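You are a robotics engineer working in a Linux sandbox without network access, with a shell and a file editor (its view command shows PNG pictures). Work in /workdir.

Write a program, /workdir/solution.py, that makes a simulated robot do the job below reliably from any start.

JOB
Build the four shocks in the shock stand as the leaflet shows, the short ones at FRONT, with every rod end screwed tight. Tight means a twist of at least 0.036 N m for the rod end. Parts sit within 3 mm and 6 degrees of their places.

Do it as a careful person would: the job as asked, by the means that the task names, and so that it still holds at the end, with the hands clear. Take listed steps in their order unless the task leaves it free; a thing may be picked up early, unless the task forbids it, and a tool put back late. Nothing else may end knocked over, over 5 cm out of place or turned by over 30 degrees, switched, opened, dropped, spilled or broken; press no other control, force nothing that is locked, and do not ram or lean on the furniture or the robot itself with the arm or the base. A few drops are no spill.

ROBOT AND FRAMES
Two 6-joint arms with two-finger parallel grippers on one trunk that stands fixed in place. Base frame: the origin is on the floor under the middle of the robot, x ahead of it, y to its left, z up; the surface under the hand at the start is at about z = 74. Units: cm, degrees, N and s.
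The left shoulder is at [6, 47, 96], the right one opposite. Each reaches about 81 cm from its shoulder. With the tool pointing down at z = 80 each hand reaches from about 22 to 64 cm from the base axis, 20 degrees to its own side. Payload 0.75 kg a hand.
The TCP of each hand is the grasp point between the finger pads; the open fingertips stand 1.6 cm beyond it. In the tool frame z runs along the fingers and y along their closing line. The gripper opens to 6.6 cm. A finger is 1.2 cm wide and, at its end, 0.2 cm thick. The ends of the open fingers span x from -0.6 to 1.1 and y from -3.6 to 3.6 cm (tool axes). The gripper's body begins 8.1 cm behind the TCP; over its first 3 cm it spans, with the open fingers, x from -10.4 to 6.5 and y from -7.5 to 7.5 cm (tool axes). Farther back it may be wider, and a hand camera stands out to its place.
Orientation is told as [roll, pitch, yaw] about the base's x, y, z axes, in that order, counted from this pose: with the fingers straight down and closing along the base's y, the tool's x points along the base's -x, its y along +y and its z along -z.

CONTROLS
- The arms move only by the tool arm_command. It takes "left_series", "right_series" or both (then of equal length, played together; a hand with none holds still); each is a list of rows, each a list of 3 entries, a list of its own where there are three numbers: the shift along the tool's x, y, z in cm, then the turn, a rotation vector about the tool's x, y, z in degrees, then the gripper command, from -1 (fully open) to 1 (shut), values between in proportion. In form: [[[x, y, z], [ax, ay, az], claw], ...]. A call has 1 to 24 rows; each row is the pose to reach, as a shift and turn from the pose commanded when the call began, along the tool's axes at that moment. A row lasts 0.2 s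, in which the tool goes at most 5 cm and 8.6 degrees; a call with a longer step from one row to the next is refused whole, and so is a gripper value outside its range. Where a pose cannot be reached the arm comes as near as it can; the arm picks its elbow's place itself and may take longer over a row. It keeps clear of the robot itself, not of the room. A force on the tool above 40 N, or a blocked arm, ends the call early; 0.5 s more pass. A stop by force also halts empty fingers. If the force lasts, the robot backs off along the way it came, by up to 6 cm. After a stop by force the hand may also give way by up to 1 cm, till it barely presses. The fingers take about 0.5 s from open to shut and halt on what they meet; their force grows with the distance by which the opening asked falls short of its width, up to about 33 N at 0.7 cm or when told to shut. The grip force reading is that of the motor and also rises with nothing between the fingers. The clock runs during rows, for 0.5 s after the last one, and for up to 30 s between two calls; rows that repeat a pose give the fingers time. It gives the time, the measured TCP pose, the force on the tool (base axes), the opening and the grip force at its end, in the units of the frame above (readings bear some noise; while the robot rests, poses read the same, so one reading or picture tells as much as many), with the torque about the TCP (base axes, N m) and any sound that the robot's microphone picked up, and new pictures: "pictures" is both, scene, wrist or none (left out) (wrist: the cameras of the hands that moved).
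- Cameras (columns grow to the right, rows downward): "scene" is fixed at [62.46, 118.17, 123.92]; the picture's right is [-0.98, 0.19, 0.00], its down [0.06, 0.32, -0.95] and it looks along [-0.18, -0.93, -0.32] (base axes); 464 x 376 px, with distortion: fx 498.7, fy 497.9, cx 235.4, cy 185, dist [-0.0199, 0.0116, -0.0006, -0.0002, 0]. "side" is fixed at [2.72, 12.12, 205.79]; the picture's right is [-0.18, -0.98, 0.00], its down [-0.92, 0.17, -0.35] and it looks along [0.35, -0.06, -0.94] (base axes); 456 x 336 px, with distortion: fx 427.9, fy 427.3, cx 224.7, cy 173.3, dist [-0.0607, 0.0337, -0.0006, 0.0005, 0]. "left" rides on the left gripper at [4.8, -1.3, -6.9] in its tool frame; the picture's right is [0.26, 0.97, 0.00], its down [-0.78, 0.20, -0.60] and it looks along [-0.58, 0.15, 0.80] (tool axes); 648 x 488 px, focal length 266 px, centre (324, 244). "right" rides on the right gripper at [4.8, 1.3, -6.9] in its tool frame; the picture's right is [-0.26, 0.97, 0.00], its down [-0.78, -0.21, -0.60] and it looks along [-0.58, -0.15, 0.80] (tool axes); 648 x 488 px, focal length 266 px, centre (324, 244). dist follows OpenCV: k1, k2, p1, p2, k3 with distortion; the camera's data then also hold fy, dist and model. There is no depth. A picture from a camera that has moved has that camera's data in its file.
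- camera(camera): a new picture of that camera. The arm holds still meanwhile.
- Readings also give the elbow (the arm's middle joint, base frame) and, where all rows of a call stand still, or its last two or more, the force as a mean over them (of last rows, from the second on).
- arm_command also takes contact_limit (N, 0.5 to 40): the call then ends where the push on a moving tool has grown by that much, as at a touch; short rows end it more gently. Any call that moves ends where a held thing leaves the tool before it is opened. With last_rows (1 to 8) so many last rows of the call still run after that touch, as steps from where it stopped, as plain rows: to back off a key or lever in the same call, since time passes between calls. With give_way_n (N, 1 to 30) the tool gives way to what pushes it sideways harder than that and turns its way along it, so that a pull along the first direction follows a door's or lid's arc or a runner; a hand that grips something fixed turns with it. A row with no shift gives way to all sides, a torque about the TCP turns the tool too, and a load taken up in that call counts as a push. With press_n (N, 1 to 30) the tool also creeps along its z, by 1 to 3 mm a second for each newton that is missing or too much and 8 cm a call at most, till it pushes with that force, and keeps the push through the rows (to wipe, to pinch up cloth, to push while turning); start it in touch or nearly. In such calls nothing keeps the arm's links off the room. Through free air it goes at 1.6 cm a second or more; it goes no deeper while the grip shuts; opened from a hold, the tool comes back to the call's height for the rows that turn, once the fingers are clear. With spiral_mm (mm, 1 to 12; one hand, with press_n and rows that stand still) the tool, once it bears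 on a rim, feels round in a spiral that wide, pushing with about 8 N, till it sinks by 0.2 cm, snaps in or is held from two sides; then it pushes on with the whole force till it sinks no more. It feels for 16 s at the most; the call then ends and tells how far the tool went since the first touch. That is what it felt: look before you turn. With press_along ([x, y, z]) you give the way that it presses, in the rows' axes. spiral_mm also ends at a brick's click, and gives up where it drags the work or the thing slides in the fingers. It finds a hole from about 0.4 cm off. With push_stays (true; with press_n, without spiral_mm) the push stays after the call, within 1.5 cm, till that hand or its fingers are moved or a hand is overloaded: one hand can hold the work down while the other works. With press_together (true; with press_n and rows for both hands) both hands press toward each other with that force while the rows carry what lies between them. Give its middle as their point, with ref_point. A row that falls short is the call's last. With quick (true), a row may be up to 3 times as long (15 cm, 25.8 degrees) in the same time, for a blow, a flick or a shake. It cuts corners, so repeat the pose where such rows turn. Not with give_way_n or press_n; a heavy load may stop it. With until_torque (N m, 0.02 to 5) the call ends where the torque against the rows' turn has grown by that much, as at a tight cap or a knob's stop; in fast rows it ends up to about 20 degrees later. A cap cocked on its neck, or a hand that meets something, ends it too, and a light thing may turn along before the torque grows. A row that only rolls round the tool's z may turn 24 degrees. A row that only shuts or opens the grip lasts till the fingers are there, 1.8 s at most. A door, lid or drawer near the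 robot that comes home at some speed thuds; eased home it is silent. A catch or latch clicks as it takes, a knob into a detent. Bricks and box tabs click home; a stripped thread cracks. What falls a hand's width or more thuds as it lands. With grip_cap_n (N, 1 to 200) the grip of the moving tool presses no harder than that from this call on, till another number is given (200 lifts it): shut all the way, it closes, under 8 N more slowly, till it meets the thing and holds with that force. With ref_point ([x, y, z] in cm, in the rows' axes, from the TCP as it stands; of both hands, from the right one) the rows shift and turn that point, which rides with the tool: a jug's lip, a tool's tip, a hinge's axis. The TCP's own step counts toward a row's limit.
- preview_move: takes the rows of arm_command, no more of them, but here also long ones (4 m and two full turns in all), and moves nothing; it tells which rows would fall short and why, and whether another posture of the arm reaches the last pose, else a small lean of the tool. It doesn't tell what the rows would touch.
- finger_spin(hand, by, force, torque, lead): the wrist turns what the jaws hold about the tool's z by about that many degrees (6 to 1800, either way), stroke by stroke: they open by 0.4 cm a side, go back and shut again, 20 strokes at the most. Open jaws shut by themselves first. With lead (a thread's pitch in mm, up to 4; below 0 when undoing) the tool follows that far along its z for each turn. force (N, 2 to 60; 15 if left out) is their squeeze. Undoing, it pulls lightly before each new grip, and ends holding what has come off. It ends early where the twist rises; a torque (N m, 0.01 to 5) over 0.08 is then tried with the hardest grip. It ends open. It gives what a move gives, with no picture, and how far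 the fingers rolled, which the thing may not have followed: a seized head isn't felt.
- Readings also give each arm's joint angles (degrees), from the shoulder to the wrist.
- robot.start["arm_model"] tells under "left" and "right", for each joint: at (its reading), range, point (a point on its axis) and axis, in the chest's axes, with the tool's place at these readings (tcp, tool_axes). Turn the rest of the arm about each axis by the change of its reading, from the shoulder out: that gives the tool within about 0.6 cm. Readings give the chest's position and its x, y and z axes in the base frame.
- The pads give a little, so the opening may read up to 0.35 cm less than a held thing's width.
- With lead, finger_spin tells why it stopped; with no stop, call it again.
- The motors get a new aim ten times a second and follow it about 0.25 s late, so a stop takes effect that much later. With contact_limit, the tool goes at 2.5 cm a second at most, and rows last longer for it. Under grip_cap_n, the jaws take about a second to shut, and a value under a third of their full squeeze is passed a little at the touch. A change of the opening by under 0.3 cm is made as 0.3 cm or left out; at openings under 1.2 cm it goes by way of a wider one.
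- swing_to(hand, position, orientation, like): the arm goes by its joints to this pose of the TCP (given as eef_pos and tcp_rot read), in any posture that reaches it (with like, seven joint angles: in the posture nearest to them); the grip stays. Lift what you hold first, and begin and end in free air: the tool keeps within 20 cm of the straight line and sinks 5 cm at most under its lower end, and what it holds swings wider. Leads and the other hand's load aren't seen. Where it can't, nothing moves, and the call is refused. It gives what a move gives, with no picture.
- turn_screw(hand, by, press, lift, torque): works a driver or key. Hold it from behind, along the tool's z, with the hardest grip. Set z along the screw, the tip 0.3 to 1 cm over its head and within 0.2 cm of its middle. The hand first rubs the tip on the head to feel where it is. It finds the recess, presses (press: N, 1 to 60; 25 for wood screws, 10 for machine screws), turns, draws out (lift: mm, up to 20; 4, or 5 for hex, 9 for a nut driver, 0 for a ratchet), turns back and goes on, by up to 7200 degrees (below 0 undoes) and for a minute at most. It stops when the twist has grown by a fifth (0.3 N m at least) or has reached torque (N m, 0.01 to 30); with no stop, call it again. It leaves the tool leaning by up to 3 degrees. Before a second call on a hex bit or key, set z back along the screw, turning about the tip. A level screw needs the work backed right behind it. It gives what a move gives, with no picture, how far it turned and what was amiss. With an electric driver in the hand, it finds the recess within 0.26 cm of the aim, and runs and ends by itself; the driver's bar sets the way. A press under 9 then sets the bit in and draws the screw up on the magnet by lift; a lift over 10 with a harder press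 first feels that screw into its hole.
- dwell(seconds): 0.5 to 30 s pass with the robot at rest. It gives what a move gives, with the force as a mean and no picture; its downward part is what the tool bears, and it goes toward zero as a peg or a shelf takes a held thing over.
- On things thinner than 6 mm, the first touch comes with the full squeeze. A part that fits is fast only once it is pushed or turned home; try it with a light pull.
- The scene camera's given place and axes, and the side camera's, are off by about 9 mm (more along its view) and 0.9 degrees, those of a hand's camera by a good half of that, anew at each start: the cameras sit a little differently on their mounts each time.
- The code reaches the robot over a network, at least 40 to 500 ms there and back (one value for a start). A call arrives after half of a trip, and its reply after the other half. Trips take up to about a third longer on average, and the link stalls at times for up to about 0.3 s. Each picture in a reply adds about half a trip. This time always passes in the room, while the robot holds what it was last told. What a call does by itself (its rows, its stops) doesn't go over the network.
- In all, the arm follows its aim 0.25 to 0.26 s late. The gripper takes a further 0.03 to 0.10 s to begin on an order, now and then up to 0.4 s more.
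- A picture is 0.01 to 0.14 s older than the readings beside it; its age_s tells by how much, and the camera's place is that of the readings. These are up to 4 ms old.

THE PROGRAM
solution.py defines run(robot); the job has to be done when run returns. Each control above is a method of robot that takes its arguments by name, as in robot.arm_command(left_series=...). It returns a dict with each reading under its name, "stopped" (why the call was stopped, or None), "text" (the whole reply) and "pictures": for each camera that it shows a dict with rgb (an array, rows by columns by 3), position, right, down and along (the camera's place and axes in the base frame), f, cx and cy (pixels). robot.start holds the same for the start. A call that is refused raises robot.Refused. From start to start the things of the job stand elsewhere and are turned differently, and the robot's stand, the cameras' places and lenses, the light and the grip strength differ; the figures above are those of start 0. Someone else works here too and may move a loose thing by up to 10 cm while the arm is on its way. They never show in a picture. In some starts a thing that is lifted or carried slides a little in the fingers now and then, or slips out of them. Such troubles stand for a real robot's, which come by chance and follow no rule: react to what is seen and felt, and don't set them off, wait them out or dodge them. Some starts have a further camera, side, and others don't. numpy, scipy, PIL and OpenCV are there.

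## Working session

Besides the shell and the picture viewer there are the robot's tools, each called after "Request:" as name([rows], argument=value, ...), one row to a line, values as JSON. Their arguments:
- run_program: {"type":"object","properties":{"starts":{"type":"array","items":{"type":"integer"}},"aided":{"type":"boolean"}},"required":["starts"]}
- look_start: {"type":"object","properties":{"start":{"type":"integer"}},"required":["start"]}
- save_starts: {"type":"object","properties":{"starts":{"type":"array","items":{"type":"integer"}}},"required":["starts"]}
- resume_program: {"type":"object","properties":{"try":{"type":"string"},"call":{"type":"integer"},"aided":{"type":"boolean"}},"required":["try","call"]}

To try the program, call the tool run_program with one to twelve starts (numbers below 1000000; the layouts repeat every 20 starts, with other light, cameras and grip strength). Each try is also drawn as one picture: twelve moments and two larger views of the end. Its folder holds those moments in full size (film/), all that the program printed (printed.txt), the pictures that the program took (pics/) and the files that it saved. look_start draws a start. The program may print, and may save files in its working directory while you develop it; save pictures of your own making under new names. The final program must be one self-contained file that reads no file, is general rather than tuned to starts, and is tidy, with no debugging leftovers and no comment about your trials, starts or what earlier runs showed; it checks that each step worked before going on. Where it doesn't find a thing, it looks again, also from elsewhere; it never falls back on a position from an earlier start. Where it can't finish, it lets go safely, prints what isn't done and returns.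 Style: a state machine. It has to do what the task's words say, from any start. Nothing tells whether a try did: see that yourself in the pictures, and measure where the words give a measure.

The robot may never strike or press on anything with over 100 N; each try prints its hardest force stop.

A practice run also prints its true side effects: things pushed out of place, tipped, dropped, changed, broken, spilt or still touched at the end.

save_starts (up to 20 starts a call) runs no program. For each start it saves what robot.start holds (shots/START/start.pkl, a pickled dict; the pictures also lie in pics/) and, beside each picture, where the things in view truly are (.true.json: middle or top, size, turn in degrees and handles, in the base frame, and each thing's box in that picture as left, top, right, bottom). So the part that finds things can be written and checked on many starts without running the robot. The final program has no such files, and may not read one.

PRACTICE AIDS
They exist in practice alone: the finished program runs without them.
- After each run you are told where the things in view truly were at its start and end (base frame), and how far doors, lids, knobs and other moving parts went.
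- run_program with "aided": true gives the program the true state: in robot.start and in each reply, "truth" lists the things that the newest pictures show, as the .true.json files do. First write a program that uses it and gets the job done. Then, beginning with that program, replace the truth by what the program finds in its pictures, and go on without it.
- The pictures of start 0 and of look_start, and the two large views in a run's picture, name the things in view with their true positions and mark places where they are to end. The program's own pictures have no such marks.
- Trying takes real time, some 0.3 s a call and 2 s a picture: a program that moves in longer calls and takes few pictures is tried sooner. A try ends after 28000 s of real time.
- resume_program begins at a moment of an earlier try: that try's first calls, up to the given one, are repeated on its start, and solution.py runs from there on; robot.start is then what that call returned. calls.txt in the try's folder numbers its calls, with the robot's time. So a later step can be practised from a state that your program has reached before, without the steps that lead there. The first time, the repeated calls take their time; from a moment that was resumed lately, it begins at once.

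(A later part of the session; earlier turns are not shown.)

View /workdir/v/a.png

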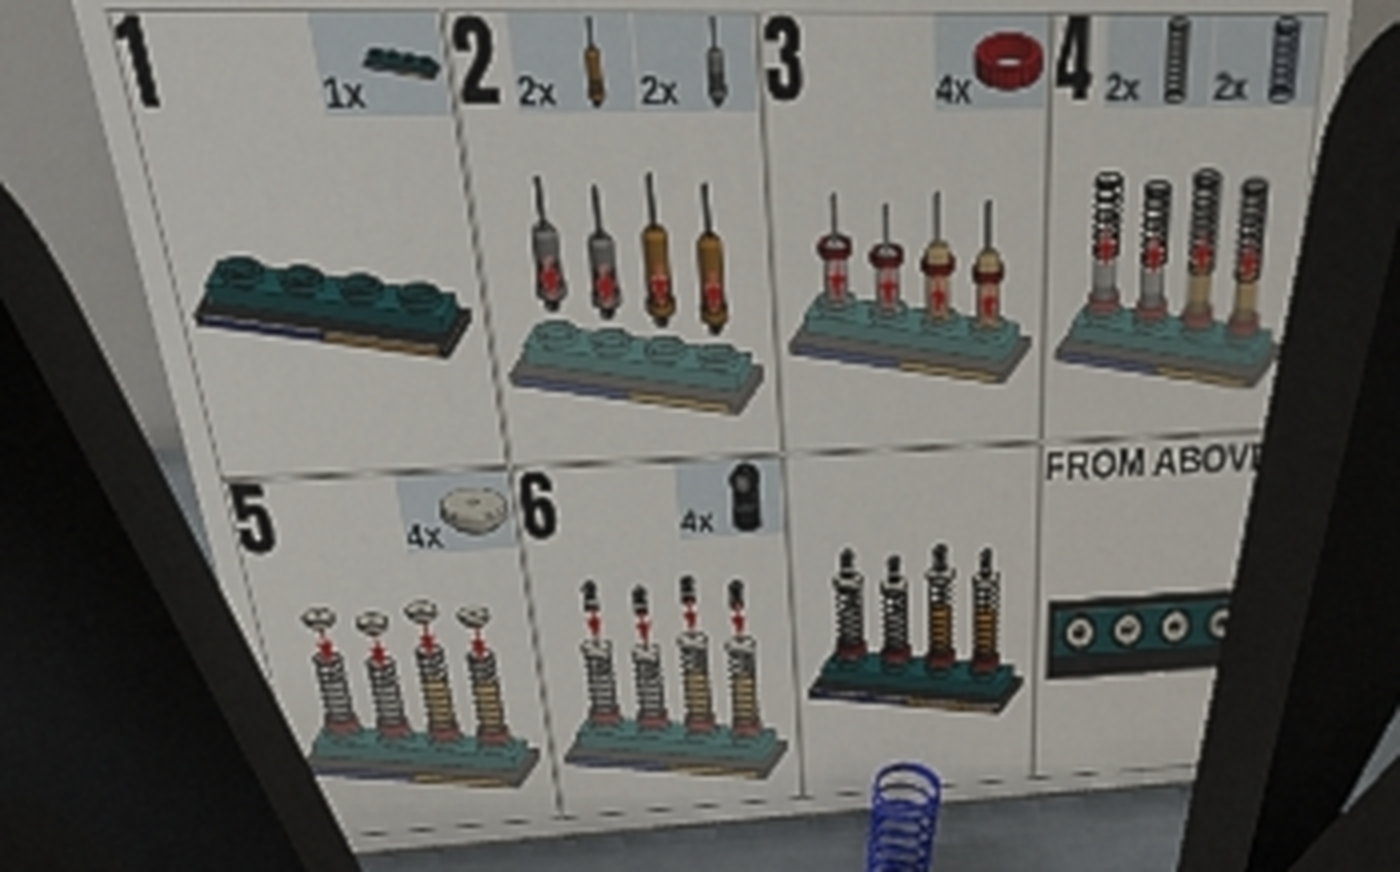

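View /workdir/v/b.png

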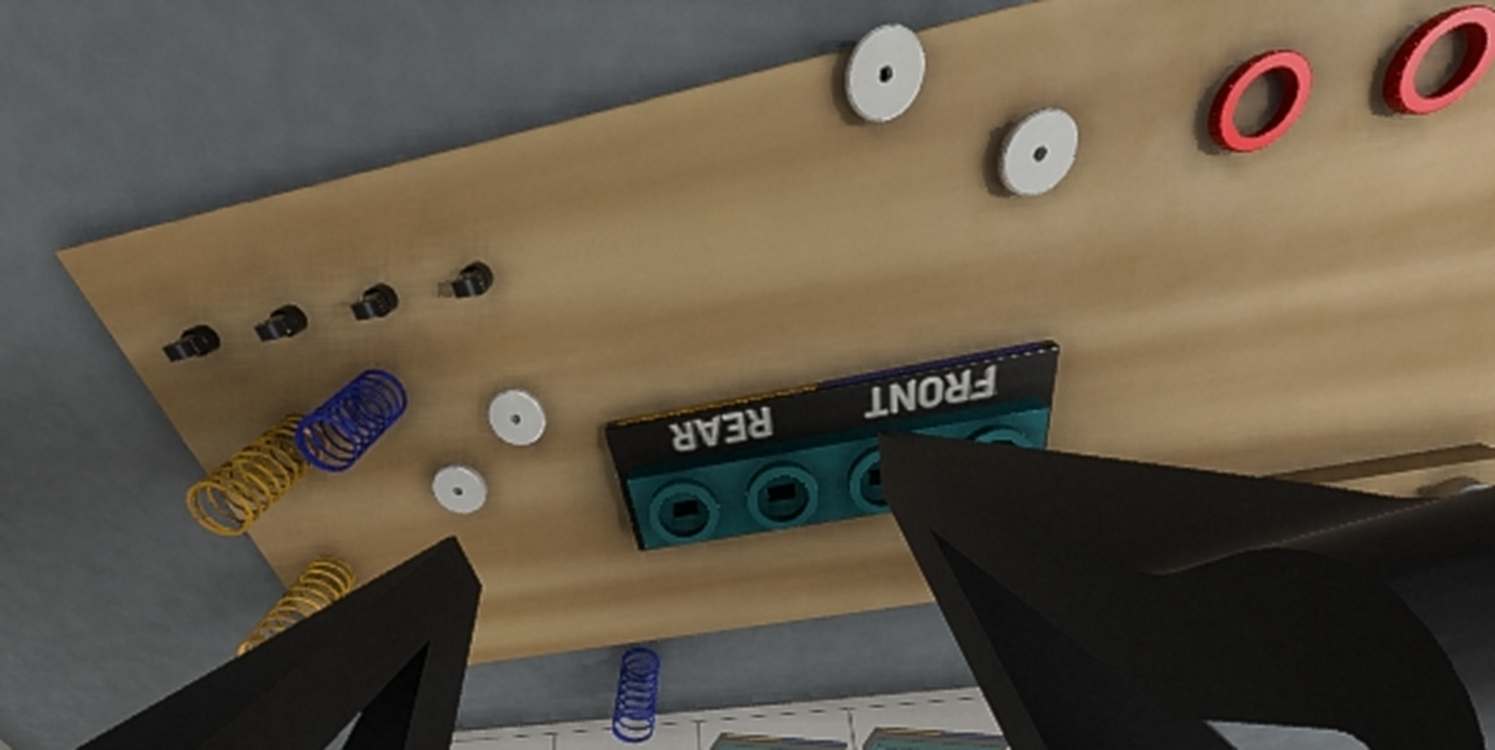

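View /workdir/v/all_right.png

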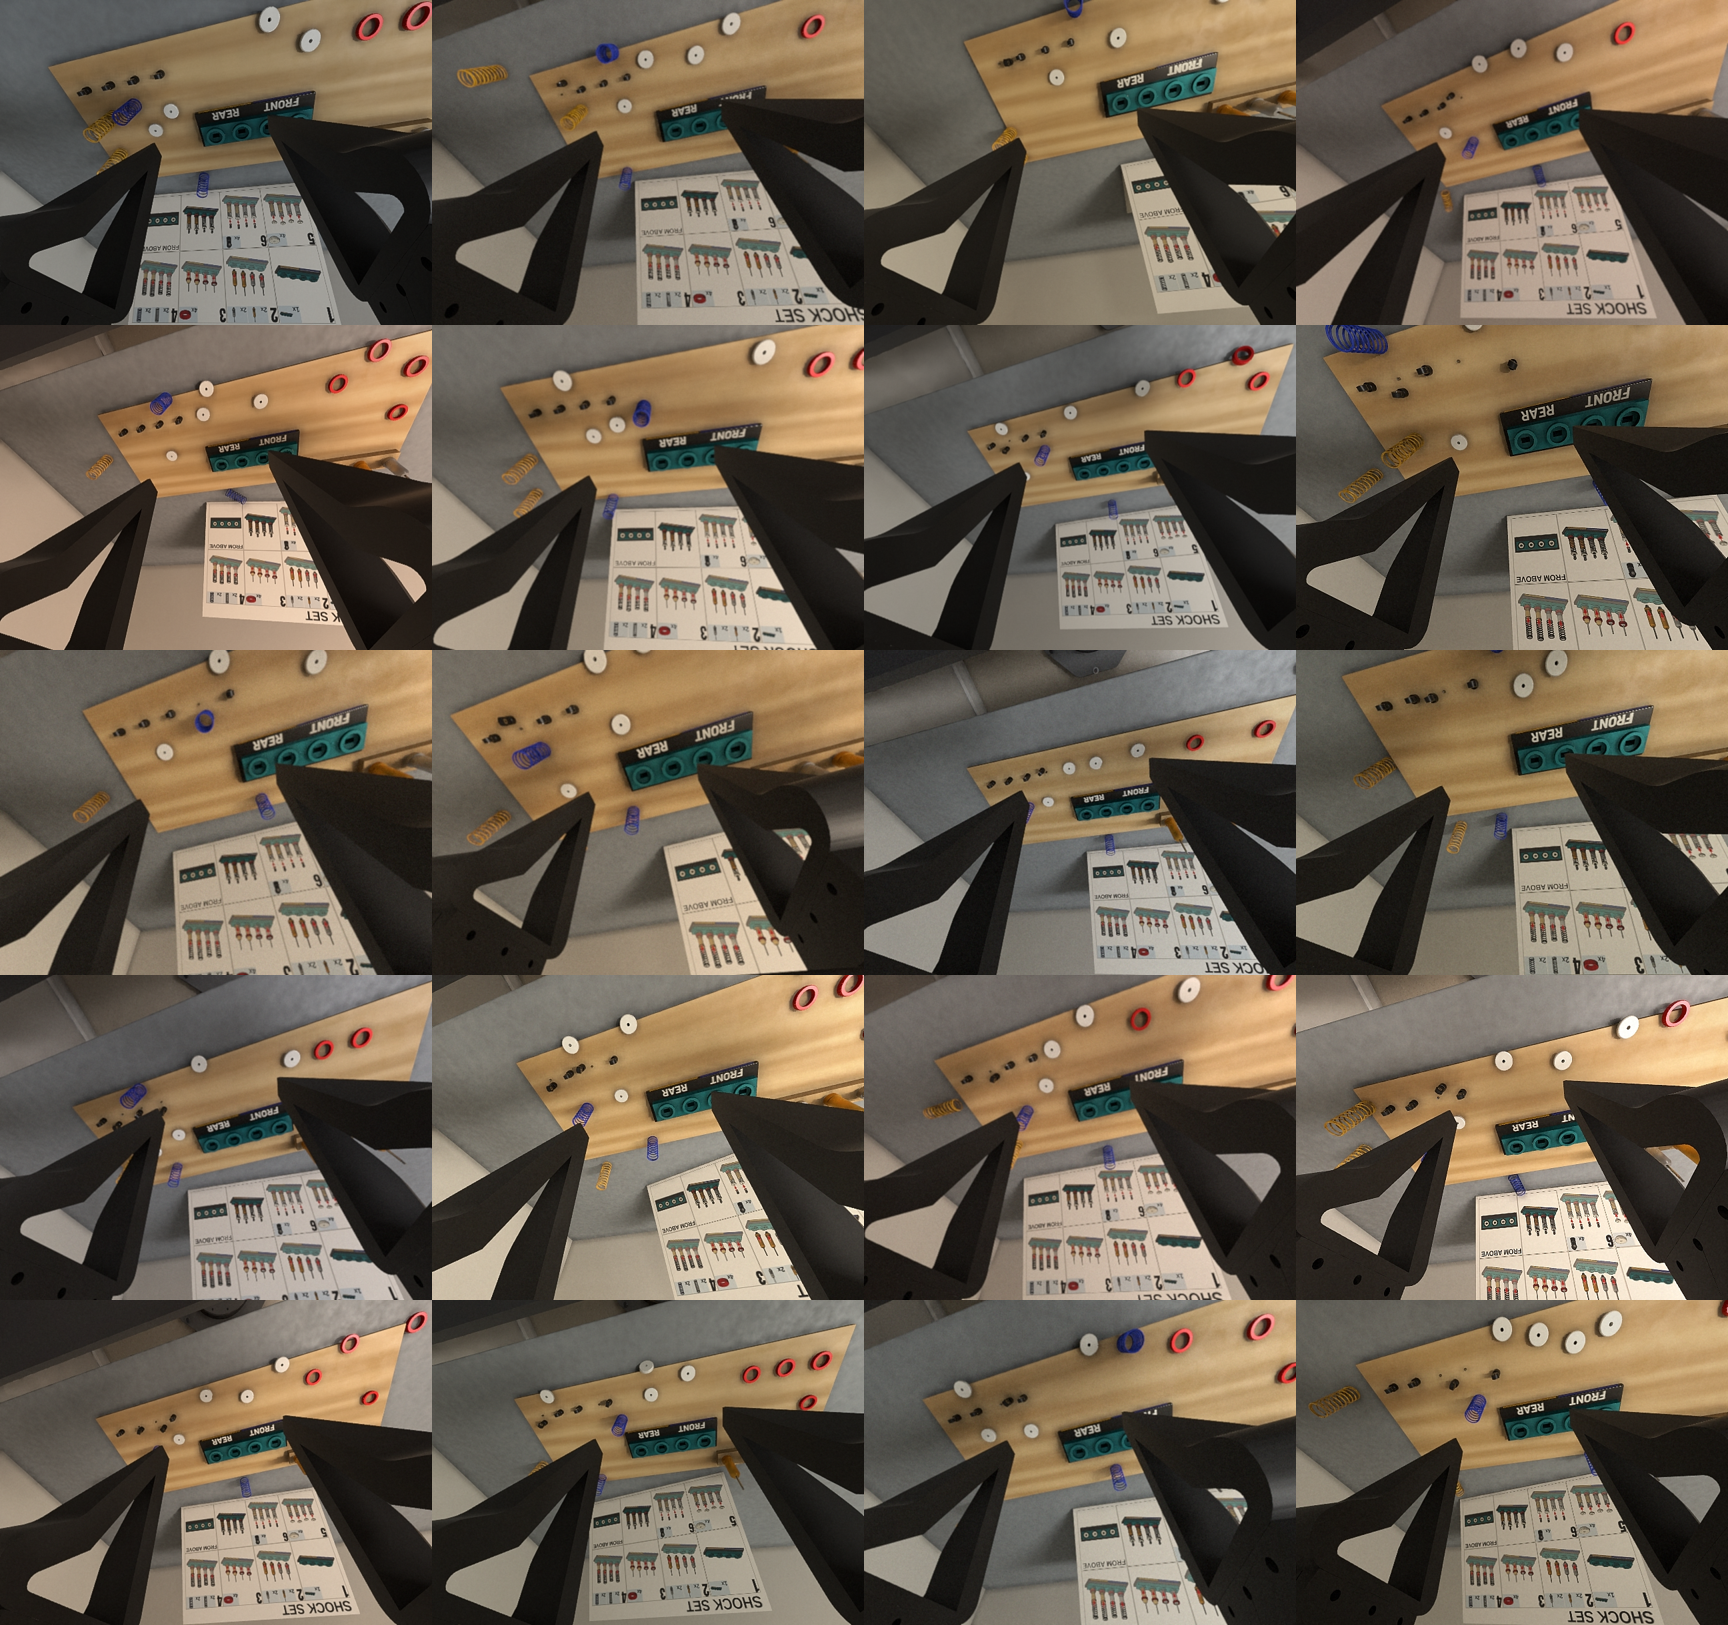

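View /workdir/v/all_side.png

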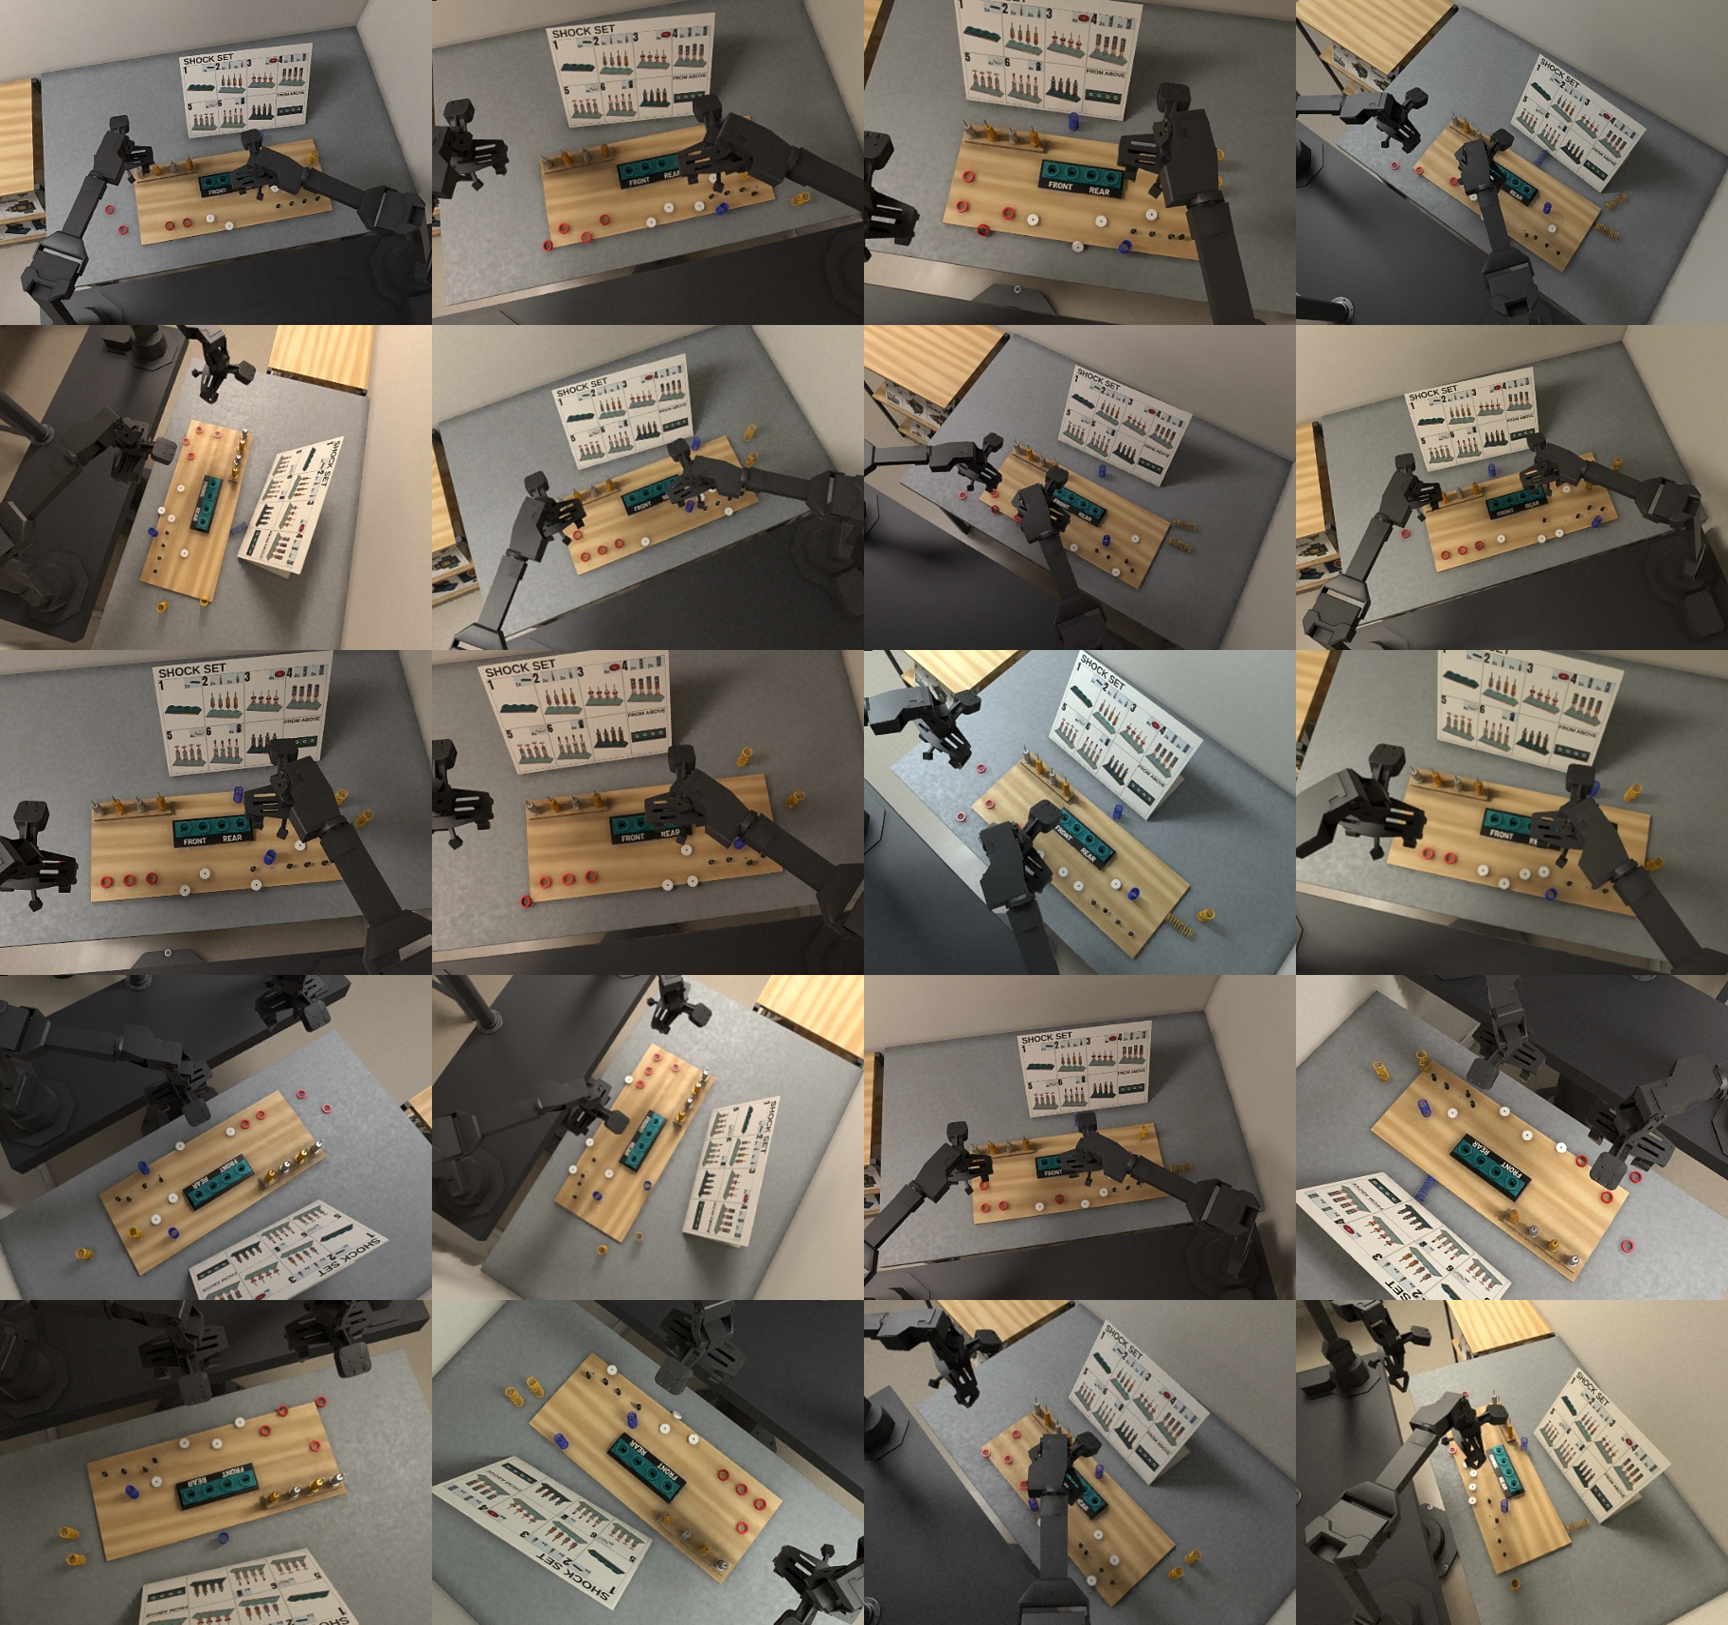

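```bash
cd /workdir; python3 - <<'E'
import json,glob,pickle
for s in range(20):
    d=pickle.load(open(f'shots/{s}/start.pkl','rb'))
    allt={}
    for f in glob.glob(f'shots/{s}/pics/*.true.json'):
        for t in json.load(open(f))['things']:
            allt[(t['name'],tuple(t['centre']))]=t
    print('==',s,d['left_eef_pos'],d['right_eef_pos'],d['chest position'],list(d['pictures'].keys()),len(allt))
    by={}
    for (n,c),t in sorted(allt.items()):
        by.setdefault(n,[]).append(f"({c[0]},{c[1]},{c[2]}|y{t['yaw']:.0f}"+(f" T{t['tilt']}" if t['tilt'] else '')+')')
    for n,v in by.items(): print('  ',n,' '.join(v))
E
```

```text
== 0 [44.24, 27.59, 99.3] [34.6, -6.45, 98.98] [0.01, 0.02, 96.0] ['scene', 'right', 'left', 'side'] 16
   long damper (51.5,10.7,81.2|y-110) (51.5,21.7,81.2|y-80)
   long spring (38.8,-27.4,78.7|y71) (46.7,-30.3,78.7|y-114)
   short damper (51.5,16.2,80.4|y-90) (51.5,27.2,80.4|y-65)
   short spring (37.5,-22.5,77.9|y45) (57.3,-14.5,77.0|y55)
   spring collar (33.5,14.6,75.3|y-90) (33.5,20.4,75.3|y-90) (35.0,35.7,74.4|y-95) (42.5,39.4,74.4|y-126)
   spring cup (30.0,1.3,75.3|y36) (33.5,6.9,75.3|y-90) (39.6,-16.2,75.3|y1) (42.7,-20.5,75.3|y-87)
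== 1 [44.53, 36.2, 100.5] [33.68, -10.45, 103.42] [-0.01, -0.0, 96.01] ['scene', 'right', 'left', 'side'] 16
   long damper (51.5,10.7,81.2|y-110) (51.5,21.7,81.2|y-80)
   long spring (27.2,-39.2,77.8|y-166) (37.3,-26.9,78.7|y-129)
   short damper (51.5,16.2,80.4|y-90) (51.5,27.2,80.4|y-65)
   short spring (29.2,-17.3,77.9|y-158) (54.2,-22.4,77.9|y-78)
   spring collar (29.9,20.4,75.3|y18) (29.9,31.2,74.9|y176 T23) (33.5,14.6,75.3|y-90) (33.5,26.2,75.3|y-90)
   spring cup (30.1,2.2,75.3|y43) (31.6,-11.9,75.3|y115) (33.0,-3.5,75.3|y162) (38.4,-17.9,75.3|y38)
== 2 [28.09, 6.97, 107.86] [43.44, -35.49, 104.12] [-0.01, -0.01, 95.99] ['scene', 'right', 'left', 'side'] 16
   long damper (56.5,-9.3,81.2|y-110) (56.5,1.7,81.2|y-80)
   long spring (51.4,-53.2,78.7|y178) (57.8,-53.2,78.7|y88)
   short damper (56.5,-3.8,80.4|y-90) (56.5,7.2,80.4|y-65)
   short spring (34.3,-34.1,77.9|y-13) (63.4,-17.9,77.0|y170)
   spring collar (33.7,-0.2,75.2|y180 T35) (38.5,-5.4,75.3|y-90) (38.5,6.2,75.3|y-90) (46.0,6.2,75.3|y-90)
   spring cup (33.3,-23.3,74.9|y78 T40) (37.8,-11.7,75.3|y-128) (39.8,-28.0,75.3|y66) (43.1,-39.8,75.3|y-41)
== 3 [27.73, 8.23, 107.55] [30.98, -16.97, 106.08] [0.0, 0.01, 96.0] ['scene', 'right', 'left', 'side'] 16
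   long damper (51.5,-4.3,81.2|y-110) (51.5,6.7,81.2|y-80)
   long spring (49.2,-54.0,75.3|y6 T90) (60.1,-51.5,75.2|y67 T90)
   short damper (51.5,1.2,80.4|y-90) (51.5,12.2,80.4|y-65)
   short spring (43.5,-33.3,77.9|y-90) (58.9,-21.3,75.2|y-93 T90)
   spring collar (26.1,21.2,74.4|y105) (29.6,12.1,75.3|y47) (33.5,-0.4,75.3|y-90) (39.6,24.3,74.4|y128)
   spring cup (29.3,-24.4,75.3|y8) (29.5,-17.0,75.3|y-177) (32.8,-9.8,75.3|y-76) (39.2,-38.3,75.3|y-21)
== 4 [39.53, 22.15, 100.22] [27.29, -9.46, 106.65] [-0.0, 0.01, 95.99] ['scene', 'right', 'left', 'side'] 16
   long damper (51.5,5.7,81.2|y-110) (51.5,16.7,81.2|y-80)
   long spring (39.8,-44.1,77.8|y50) (52.4,-38.6,78.7|y-76)
   short damper (51.5,11.2,80.4|y-90) (51.5,22.2,80.4|y-65)
   short spring (29.2,-22.1,77.9|y-67) (58.0,-12.6,75.3|y-46 T90)
   spring collar (29.9,14.9,75.3|y178) (33.5,9.6,75.3|y-90) (33.5,21.2,75.3|y-90) (41.0,21.2,75.3|y-90)
   spring cup (29.1,-13.6,75.3|y-93) (33.5,-15.5,75.3|y-90) (33.5,-3.9,75.3|y-90) (41.5,-25.9,75.3|y-53)
== 5 [35.45, 22.27, 105.94] [32.57, -13.52, 100.41] [-0.02, -0.0, 96.01] ['scene', 'right', 'left', 'side'] 16
   long damper (51.5,5.7,81.2|y-110) (51.5,16.7,81.2|y-80)
   long spring (42.5,-41.8,77.8|y-27) (51.5,-45.8,77.8|y35)
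   short damper (51.5,11.2,80.4|y-90) (51.5,22.2,80.4|y-65)
   short spring (35.5,-15.9,77.9|y-46) (54.7,-26.8,77.9|y-89)
   spring collar (33.5,9.6,75.3|y-90) (33.5,15.4,75.3|y-90) (33.5,21.2,75.3|y-90) (41.0,21.2,75.3|y-90)
   spring cup (29.7,-27.6,75.3|y-139) (30.8,1.5,75.3|y72) (37.5,-21.0,75.3|y122) (38.9,-25.9,75.3|y-54)
== 6 [34.39, 7.74, 96.18] [30.34, -18.2, 107.71] [0.01, 0.0, 96.01] ['scene', 'right', 'left', 'side'] 16
   long damper (56.5,-4.3,81.2|y-110) (56.5,6.7,81.2|y-80)
   long spring (54.3,-54.8,75.3|y5 T90) (61.6,-53.3,75.2|y14 T90)
   short damper (56.5,1.2,80.4|y-90) (56.5,12.2,80.4|y-65)
   short spring (42.6,-32.2,77.9|y-137) (64.5,-18.9,77.0|y-170)
   spring collar (32.3,21.1,74.4|y84) (33.7,7.6,75.2|y-6 T38) (34.9,-1.2,75.3|y159) (38.5,11.2,75.3|y-90)
   spring cup (34.6,-9.0,75.3|y46) (35.3,-39.9,75.3|y118) (35.6,-23.6,75.3|y27) (48.6,-40.4,75.3|y-4)
== 7 [40.75, 23.2, 101.74] [39.3, -13.7, 96.22] [-0.0, -0.01, 95.99] ['scene', 'right', 'left', 'side'] 16
   long damper (51.5,5.7,81.2|y-110) (51.5,16.7,81.2|y-80)
   long spring (42.1,-32.1,78.7|y127) (47.0,-44.4,77.8|y-110)
   short damper (51.5,11.2,80.4|y-90) (51.5,22.2,80.4|y-65)
   short spring (29.3,-30.2,77.9|y26) (57.4,-1.6,77.0|y163)
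   spring collar (33.5,9.6,75.3|y-90) (33.5,15.4,75.3|y-90) (33.5,21.2,75.3|y-90) (44.7,32.7,74.4|y-30)
   spring cup (29.6,-11.1,75.3|y64) (29.8,-17.4,75.3|y-73) (33.5,1.9,75.3|y-90) (43.8,-24.9,75.3|y63)
== 8 [33.83, 10.08, 101.89] [42.46, -34.23, 100.73] [-0.0, 0.0, 96.01] ['scene', 'right', 'left', 'side'] 16
   long damper (56.5,-9.3,81.2|y-110) (56.5,1.7,81.2|y-80)
   long spring (48.3,-60.7,77.8|y135) (54.3,-55.3,77.8|y54)
   short damper (56.5,-3.8,80.4|y-90) (56.5,7.2,80.4|y-65)
   short spring (40.7,-35.3,77.9|y9) (57.7,-29.2,77.9|y-41)
   spring collar (38.5,-5.4,75.3|y-90) (38.5,0.4,75.3|y-90) (38.5,6.2,75.3|y-90) (44.4,17.5,74.4|y-47)
   spring cup (34.6,-31.4,75.3|y28) (34.8,-13.6,75.3|y-22) (38.5,-18.9,75.3|y-90) (43.5,-43.8,75.3|y-67)
== 9 [42.58, 28.93, 103.75] [39.78, -12.14, 96.18] [0.0, -0.0, 96.0] ['scene', 'right', 'left', 'side'] 16
   long damper (51.5,5.7,81.2|y-110) (51.5,16.7,81.2|y-80)
   long spring (46.3,-44.3,77.8|y96) (58.9,-33.4,77.8|y-135)
   short damper (51.5,11.2,80.4|y-90) (51.5,22.2,80.4|y-65)
   short spring (37.1,-28.5,77.9|y156) (52.4,-18.4,77.9|y-89)
   spring collar (29.4,26.2,74.9|y-1 T22) (33.5,9.6,75.3|y-90) (33.5,15.4,75.3|y-90) (33.5,21.2,75.3|y-90)
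   spring cup (29.2,-9.2,75.3|y-159) (29.4,-15.5,75.3|y111) (37.2,-15.1,75.3|y-107) (44.6,-28.0,75.3|y172)
== 10 [36.84, 29.54, 100.93] [28.57, -3.49, 105.1] [-0.0, -0.0, 96.0] ['scene', 'right', 'left', 'side'] 16
   long damper (56.5,10.7,81.2|y-110) (56.5,21.7,81.2|y-80)
   long spring (48.9,-37.7,75.2|y4 T90) (55.1,-41.2,77.8|y160)
   short damper (56.5,16.2,80.4|y-90) (56.5,27.2,80.4|y-65)
   short spring (46.6,-23.3,77.9|y6) (62.1,-4.8,77.0|y-52)
   spring collar (29.9,30.0,74.4|y-25) (38.5,14.6,75.3|y-90) (38.5,26.2,75.3|y-90) (45.1,37.6,74.4|y-86)
   spring cup (37.6,3.9,75.3|y-59) (38.5,-10.5,75.3|y-90) (38.5,-4.7,75.3|y-90) (45.9,-17.9,75.3|y70)
== 11 [32.07, 14.99, 106.03] [38.3, -16.41, 98.39] [-0.0, 0.0, 96.0] ['scene', 'right', 'left', 'side'] 16
   long damper (51.5,5.7,81.2|y-110) (51.5,16.7,81.2|y-80)
   long spring (41.8,-40.3,77.8|y-66) (58.7,-32.7,77.8|y68)
   short damper (51.5,11.2,80.4|y-90) (51.5,22.2,80.4|y-65)
   short spring (29.8,-16.7,77.9|y137) (58.0,-22.7,77.0|y-148)
   spring collar (33.5,9.6,75.3|y-90) (33.5,15.4,75.3|y-90) (41.0,21.2,75.3|y-90) (42.9,35.0,74.4|y-40)
   spring cup (30.2,-5.1,75.3|y-52) (32.3,0.7,75.3|y-135) (33.5,-9.7,75.3|y-90) (35.0,-14.2,75.3|y-81)
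== 12 [31.32, 16.48, 108.68] [33.02, -12.38, 100.47] [0.01, 0.01, 95.99] ['scene', 'right', 'left', 'side'] 16
   long damper (56.5,0.7,81.2|y-110) (56.5,11.7,81.2|y-80)
   long spring (47.6,-53.5,77.8|y-15) (50.1,-39.1,78.7|y-23)
   short damper (56.5,6.2,80.4|y-90) (56.5,17.2,80.4|y-65)
   short spring (35.1,-28.6,77.9|y16) (55.4,-30.1,77.9|y-44)
   spring collar (38.5,4.6,75.3|y-90) (38.5,10.4,75.3|y-90) (39.2,25.8,74.4|y164) (47.5,29.8,74.4|y-141)
   spring cup (34.1,-16.1,75.3|y-9) (38.2,-0.7,75.3|y98) (46.5,-25.6,75.3|y88) (49.2,-32.7,75.3|y-170)
== 13 [35.97, 21.38, 102.6] [32.44, -13.94, 102.78] [0.02, -0.01, 96.0] ['scene', 'right', 'left', 'side'] 16
   long damper (51.5,5.7,81.2|y-110) (51.5,16.7,81.2|y-80)
   long spring (51.2,-43.4,77.8|y-33) (59.0,-34.0,77.8|y46)
   short damper (51.5,11.2,80.4|y-90) (51.5,22.2,80.4|y-65)
   short spring (41.0,-30.2,77.9|y0) (53.2,-19.2,77.9|y103)
   spring collar (33.5,9.6,75.3|y-90) (33.5,15.4,75.3|y-90) (33.5,21.2,75.3|y-90) (41.0,21.2,75.3|y-90)
   spring cup (29.2,-27.0,75.3|y86) (29.2,-16.5,75.3|y-9) (29.2,9.0,75.3|y179) (40.2,-22.1,75.3|y-114)
== 14 [36.13, 20.97, 99.71] [33.16, -11.92, 100.74] [-0.0, 0.0, 95.99] ['scene', 'right', 'left', 'side'] 16
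   long damper (51.5,5.7,81.2|y-110) (51.5,16.7,81.2|y-80)
   long spring (37.6,-44.1,75.2|y1 T90) (50.4,-33.3,78.7|y-108)
   short damper (51.5,11.2,80.4|y-90) (51.5,22.2,80.4|y-65)
   short spring (42.8,-26.8,77.9|y-70) (58.5,-12.7,77.0|y68)
   spring collar (33.1,-2.8,75.3|y106) (33.5,15.4,75.3|y-90) (33.5,21.2,75.3|y-90) (41.0,21.2,75.3|y-90)
   spring cup (30.3,-10.8,75.3|y1) (31.5,3.8,75.3|y130) (33.2,-17.3,75.3|y-102) (38.7,-20.7,75.3|y-120)
== 15 [38.88, 21.72, 101.86] [34.48, -6.86, 96.13] [-0.01, 0.01, 96.0] ['scene', 'right', 'left', 'side'] 16
   long damper (56.5,10.7,81.2|y-110) (56.5,21.7,81.2|y-80)
   long spring (37.4,-33.2,78.7|y-111) (46.2,-41.0,77.8|y169)
   short damper (56.5,16.2,80.4|y-90) (56.5,27.2,80.4|y-65)
   short spring (47.5,-24.5,77.9|y179) (63.2,-11.5,75.3|y97 T90)
   spring collar (29.4,29.5,74.4|y-12) (34.4,16.1,75.3|y75) (38.5,26.2,75.3|y-90) (45.3,36.5,74.4|y87)
   spring cup (34.6,9.9,75.3|y149) (35.1,-7.8,75.3|y-39) (37.0,0.9,75.3|y-99) (43.6,-18.7,75.3|y-112)
== 16 [30.92, 17.32, 108.66] [27.61, -8.31, 107.32] [-0.01, -0.0, 96.0] ['scene', 'right', 'left', 'side'] 16
   long damper (51.5,5.7,81.2|y-110) (51.5,16.7,81.2|y-80)
   long spring (46.3,-45.7,77.8|y160) (53.0,-45.1,77.8|y143)
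   short damper (51.5,11.2,80.4|y-90) (51.5,22.2,80.4|y-65)
   short spring (40.5,-28.1,77.9|y-151) (57.4,-8.9,77.0|y116)
   spring collar (29.5,15.8,75.3|y2) (29.5,27.1,74.4|y-164) (33.5,9.6,75.3|y-90) (41.0,21.2,75.3|y-90)
   spring cup (29.5,3.6,75.3|y85) (31.0,-12.2,75.3|y-14) (33.5,-3.9,75.3|y-90) (39.0,-21.7,75.3|y-59)
== 17 [46.28, 31.73, 99.77] [28.05, -6.76, 105.52] [0.0, 0.01, 96.0] ['scene', 'right', 'left', 'side'] 16
   long damper (51.5,5.7,81.2|y-110) (51.5,16.7,81.2|y-80)
   long spring (46.9,-42.4,77.8|y-7) (52.3,-45.0,77.8|y-161)
   short damper (51.5,11.2,80.4|y-90) (51.5,22.2,80.4|y-65)
   short spring (37.7,-16.9,77.9|y-97) (53.3,-27.4,77.9|y-122)
   spring collar (33.5,9.6,75.3|y-90) (33.5,15.4,75.3|y-90) (33.5,21.2,75.3|y-90) (41.0,21.2,75.3|y-90)
   spring cup (28.6,-9.4,75.1|y-5 T56) (29.8,-30.8,75.3|y-11) (31.0,-2.0,75.3|y-179) (33.5,-9.5,75.3|y47)
== 18 [30.23, 18.55, 108.58] [33.73, -10.2, 99.01] [-0.02, 0.01, 95.98] ['scene', 'right', 'left', 'side'] 16
   long damper (51.5,5.7,81.2|y-110) (51.5,16.7,81.2|y-80)
   long spring (48.0,-44.1,77.8|y-48) (55.0,-44.3,77.8|y18)
   short damper (51.5,11.2,80.4|y-90) (51.5,22.2,80.4|y-65)
   short spring (30.3,-2.9,77.9|y-160) (52.3,-7.9,77.9|y-22)
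   spring collar (29.3,22.0,75.3|y165) (32.2,4.9,75.3|y78) (33.5,15.4,75.3|y-90) (41.0,21.2,75.3|y-90)
   spring cup (29.1,-8.1,75.3|y106) (29.5,-30.1,75.3|y49) (38.1,-30.3,75.3|y38) (39.4,-21.9,75.3|y-90)
== 19 [26.83, 10.96, 106.86] [37.97, -17.01, 98.79] [0.01, -0.01, 96.01] ['scene', 'right', 'left', 'side'] 16
   long damper (56.5,0.7,81.2|y-110) (56.5,11.7,81.2|y-80)
   long spring (38.0,-48.9,77.8|y-3) (64.2,-39.7,75.2|y88 T90)
   short damper (56.5,6.2,80.4|y-90) (56.5,17.2,80.4|y-65)
   short spring (44.0,-25.4,77.9|y-104) (59.7,-5.6,77.9|y-9)
   spring collar (34.2,3.6,75.3|y-1) (38.5,10.4,75.3|y-90) (38.5,16.2,75.3|y-90) (47.2,29.7,74.4|y124)
   spring cup (34.8,-18.6,75.3|y-114) (36.5,-13.8,75.3|y-64) (37.4,-4.4,75.3|y-47) (38.5,-8.9,75.3|y-90)
```

```bash
cd /workdir; python3 - <<'E'
import json,glob,pickle,numpy as np
from scipy.spatial.transform import Rotation as Ro
np.set_printoptions(precision=2,suppress=True,linewidth=200)
R0=np.diag([-1.,1,-1])
for s in range(20):
    d=pickle.load(open(f'shots/{s}/start.pkl','rb'))
    out=[]
    for h in ['left','right']:
        R=Ro.from_euler('xyz',d[h+'_tcp_rot'],degrees=True).as_matrix()@R0
        p=np.array(d[h+'_eef_pos']); c=d['pictures'][h]
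        out.append(f"{R.T@(c['position']-p)} {R.T@c['along']} {R.T@c['right']} f{c['f']} {c['rgb'].shape[:2]} {c.get('dist')}")
    print(s,' | '.join(out), d['left_opening'])
    print('    ',d['pictures']['scene']['position'],d['pictures']['scene']['f'],d['pictures']['side']['position'],d['pictures']['side']['f'], d['arm_model']['left']['point'][1])
E
```

```text
0 [ 4.82 -1.31 -6.86] [-0.58  0.15  0.8 ] [0.25 0.97 0.  ] f265.9 (488, 648) None | [ 4.7   1.24 -7.06] [-0.58 -0.15  0.8 ] [-0.26  0.97  0.  ] f265.9 (488, 648) None 6.6
     [ 62.46 118.17 123.92] 498.7 [  2.72  12.12 205.79] 427.9 [6.0, 47.0, 0.0]
1 [ 4.82 -1.26 -6.91] [-0.58  0.15  0.8 ] [0.26 0.97 0.  ] f265.9 (488, 648) None | [ 4.89  1.29 -6.94] [-0.58 -0.15  0.8 ] [-0.26  0.97  0.  ] f265.9 (488, 648) None 6.6
     [  6.45 110.79 121.21] 498.7 [ 17.34   6.26 175.8 ] 386.3 [6.0, 47.0, 0.0]
2 [ 4.73 -1.29 -6.86] [-0.58  0.15  0.8 ] [ 0.26  0.97 -0.  ] f265.9 (488, 648) None | [ 4.86  1.34 -7.06] [-0.58 -0.15  0.8 ] [-0.25  0.97 -0.  ] f265.9 (488, 648) None 6.6
     [ 12.26  87.47 112.73] 498.7 [ 22.07 -24.68 171.43] 427.9 [6.0, 47.0, 0.0]
3 [ 4.8  -1.26 -6.82] [-0.58  0.15  0.8 ] [ 0.26  0.97 -0.  ] f265.9 (488, 648) None | [ 4.79  1.35 -7.06] [-0.58 -0.15  0.8 ] [-0.26  0.97 -0.  ] f265.9 (488, 648) None 6.59
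     [ 36.8   68.55 126.64] 399.9 [  4.43 -44.71 209.56] 427.9 [6.0, 47.0, 0.0]
4 [ 4.84 -1.2  -6.87] [-0.58  0.15  0.8 ] [0.26 0.97 0.  ] f265.9 (488, 648) None | [ 4.77  1.18 -7.05] [-0.58 -0.15  0.8 ] [-0.26  0.97  0.  ] f265.9 (488, 648) None 6.59
     [ 18.95  68.16 108.77] 452.4 [ 53.04 -30.14 173.74] 286.5 [6.0, 47.0, 0.0]
5 [ 4.81 -1.31 -6.88] [-0.58  0.15  0.8 ] [0.26 0.97 0.  ] f265.9 (488, 648) None | [ 4.68  1.3  -7.03] [-0.58 -0.15  0.8 ] [-0.26  0.97 -0.  ] f265.9 (488, 648) None 6.6
     [ 28.27  69.51 107.63] 444.9 [  4.89  11.48 203.69] 427.9 [6.0, 47.0, 0.0]
6 [ 4.83 -1.29 -6.84] [-0.58  0.15  0.8 ] [ 0.26  0.97 -0.  ] f265.9 (488, 648) None | [ 4.85  1.31 -7.05] [-0.58 -0.15  0.8 ] [-0.26  0.97  0.  ] f265.9 (488, 648) None 6.6
     [ 23.78  66.18 118.59] 405.3 [  6.43 -41.99 209.65] 427.9 [6.0, 47.0, 0.0]
7 [ 4.82 -1.2  -6.84] [-0.58  0.15  0.8 ] [ 0.26  0.97 -0.  ] f265.9 (488, 648) None | [ 4.82  1.15 -7.08] [-0.58 -0.15  0.8 ] [-0.26  0.97 -0.  ] f265.9 (488, 648) None 6.59
     [ 25.93  74.71 124.65] 404.1 [ -1.01   8.63 207.06] 427.9 [6.0, 47.0, 0.0]
8 [ 4.78 -1.19 -6.87] [-0.58  0.15  0.8 ] [ 0.25  0.97 -0.  ] f265.9 (488, 648) None | [ 4.86  1.17 -7.07] [-0.58 -0.15  0.8 ] [-0.26  0.97  0.  ] f265.9 (488, 648) None 6.59
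     [-16.56  39.27 109.96] 498.7 [ 18.48 -20.34 177.07] 427.9 [6.0, 47.0, 0.0]
9 [ 4.77 -1.33 -6.89] [-0.58  0.15  0.8 ] [ 0.26  0.97 -0.  ] f265.9 (488, 648) None | [ 4.72  1.35 -7.07] [-0.58 -0.15  0.8 ] [-0.26  0.97 -0.  ] f265.9 (488, 648) None 6.59
     [ 21.62  72.9  112.78] 426.9 [ 21.86  -2.43 176.52] 427.9 [6.0, 47.0, 0.0]
10 [ 4.74 -1.24 -6.87] [-0.58  0.15  0.8 ] [ 0.25  0.97 -0.  ] f265.9 (488, 648) None | [ 4.87  1.27 -7.05] [-0.58 -0.15  0.8 ] [-0.26  0.97 -0.  ] f265.9 (488, 648) None 6.6
     [  3.55 108.06 129.96] 498.7 [ 24.53 -23.06 175.95] 380.2 [6.0, 47.0, 0.0]
11 [ 4.76 -1.3  -6.87] [-0.58  0.15  0.8 ] [0.26 0.97 0.  ] f265.9 (488, 648) None | [ 4.72  1.38 -7.05] [-0.58 -0.15  0.8 ] [-0.25  0.97 -0.  ] f265.9 (488, 648) None 6.6
     [  9.24 111.11 123.79] 498.7 [ 20.91  -7.93 177.17] 427.9 [6.0, 47.0, 0.0]
12 [ 4.72 -1.31 -6.87] [-0.58  0.15  0.8 ] [ 0.25  0.97 -0.  ] f265.9 (488, 648) None | [ 4.8   1.35 -7.11] [-0.58 -0.15  0.8 ] [-0.26  0.97  0.  ] f265.9 (488, 648) None 6.6
     [ 12.57  69.95 113.7 ] 439.2 [ 69.78 -26.35 179.17] 383.8 [6.0, 47.0, 0.0]
13 [ 4.74 -1.24 -6.87] [-0.58  0.15  0.8 ] [ 0.25  0.97 -0.  ] f265.9 (488, 648) None | [ 4.9   1.33 -7.08] [-0.58 -0.15  0.8 ] [-0.26  0.97 -0.  ] f265.9 (488, 648) None 6.6
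     [ -9.33  45.56 123.18] 443.7 [ 59.8  -32.58 208.44] 427.9 [6.0, 47.0, 0.0]
14 [ 4.72 -1.24 -6.87] [-0.58  0.15  0.8 ] [ 0.26  0.97 -0.  ] f265.9 (488, 648) None | [ 4.85  1.29 -7.05] [-0.58 -0.15  0.8 ] [-0.25  0.97 -0.  ] f265.9 (488, 648) None 6.6
     [ 32.79  70.09 106.38] 449.0 [  2.02  -2.12 204.68] 427.9 [6.0, 47.0, 0.0]
15 [ 4.82 -1.28 -6.87] [-0.58  0.15  0.8 ] [ 0.26  0.97 -0.  ] f265.9 (488, 648) None | [ 4.7   1.19 -7.11] [-0.58 -0.15  0.8 ] [-0.26  0.97 -0.  ] f265.9 (488, 648) None 6.59
     [ 17.41  79.27 108.51] 477.6 [ 71.49  19.63 173.98] 427.9 [6.0, 47.0, 0.0]
16 [ 4.84 -1.25 -6.82] [-0.58  0.15  0.8 ] [0.26 0.97 0.  ] f265.9 (488, 648) None | [ 4.7   1.16 -7.12] [-0.58 -0.15  0.8 ] [-0.26  0.97  0.  ] f265.9 (488, 648) None 6.59
     [ 25.51  71.95 123.08] 404.3 [ 63.69 -12.05 178.23] 427.9 [6.0, 47.0, 0.0]
17 [ 4.77 -1.22 -6.81] [-0.58  0.15  0.8 ] [ 0.26  0.97 -0.  ] f265.9 (488, 648) None | [ 4.92  1.18 -7.11] [-0.58 -0.15  0.8 ] [-0.26  0.97 -0.  ] f265.9 (488, 648) None 6.59
     [-14.17  50.24 126.49] 493.6 [ 60.37   8.19 176.05] 427.9 [6.0, 47.0, 0.0]
18 [ 4.82 -1.31 -6.86] [-0.58  0.15  0.8 ] [ 0.26  0.97 -0.  ] f265.9 (488, 648) None | [ 4.65  1.23 -7.14] [-0.58 -0.15  0.8 ] [-0.25  0.97 -0.  ] f265.9 (488, 648) None 6.59
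     [ 20.01  67.56 117.86] 418.8 [ 20.2  -35.15 172.01] 354.3 [6.0, 47.0, 0.0]
19 [ 4.82 -1.28 -6.85] [-0.58  0.15  0.8 ] [ 0.26  0.97 -0.  ] f265.9 (488, 648) None | [ 4.69  1.18 -7.06] [-0.58 -0.15  0.8 ] [-0.26  0.97 -0.  ] f265.9 (488, 648) None 6.59
     [ 82.41  65.46 125.17] 433.8 [ 31.85 -57.93 164.96] 290.8 [6.0, 47.0, 0.0]
```

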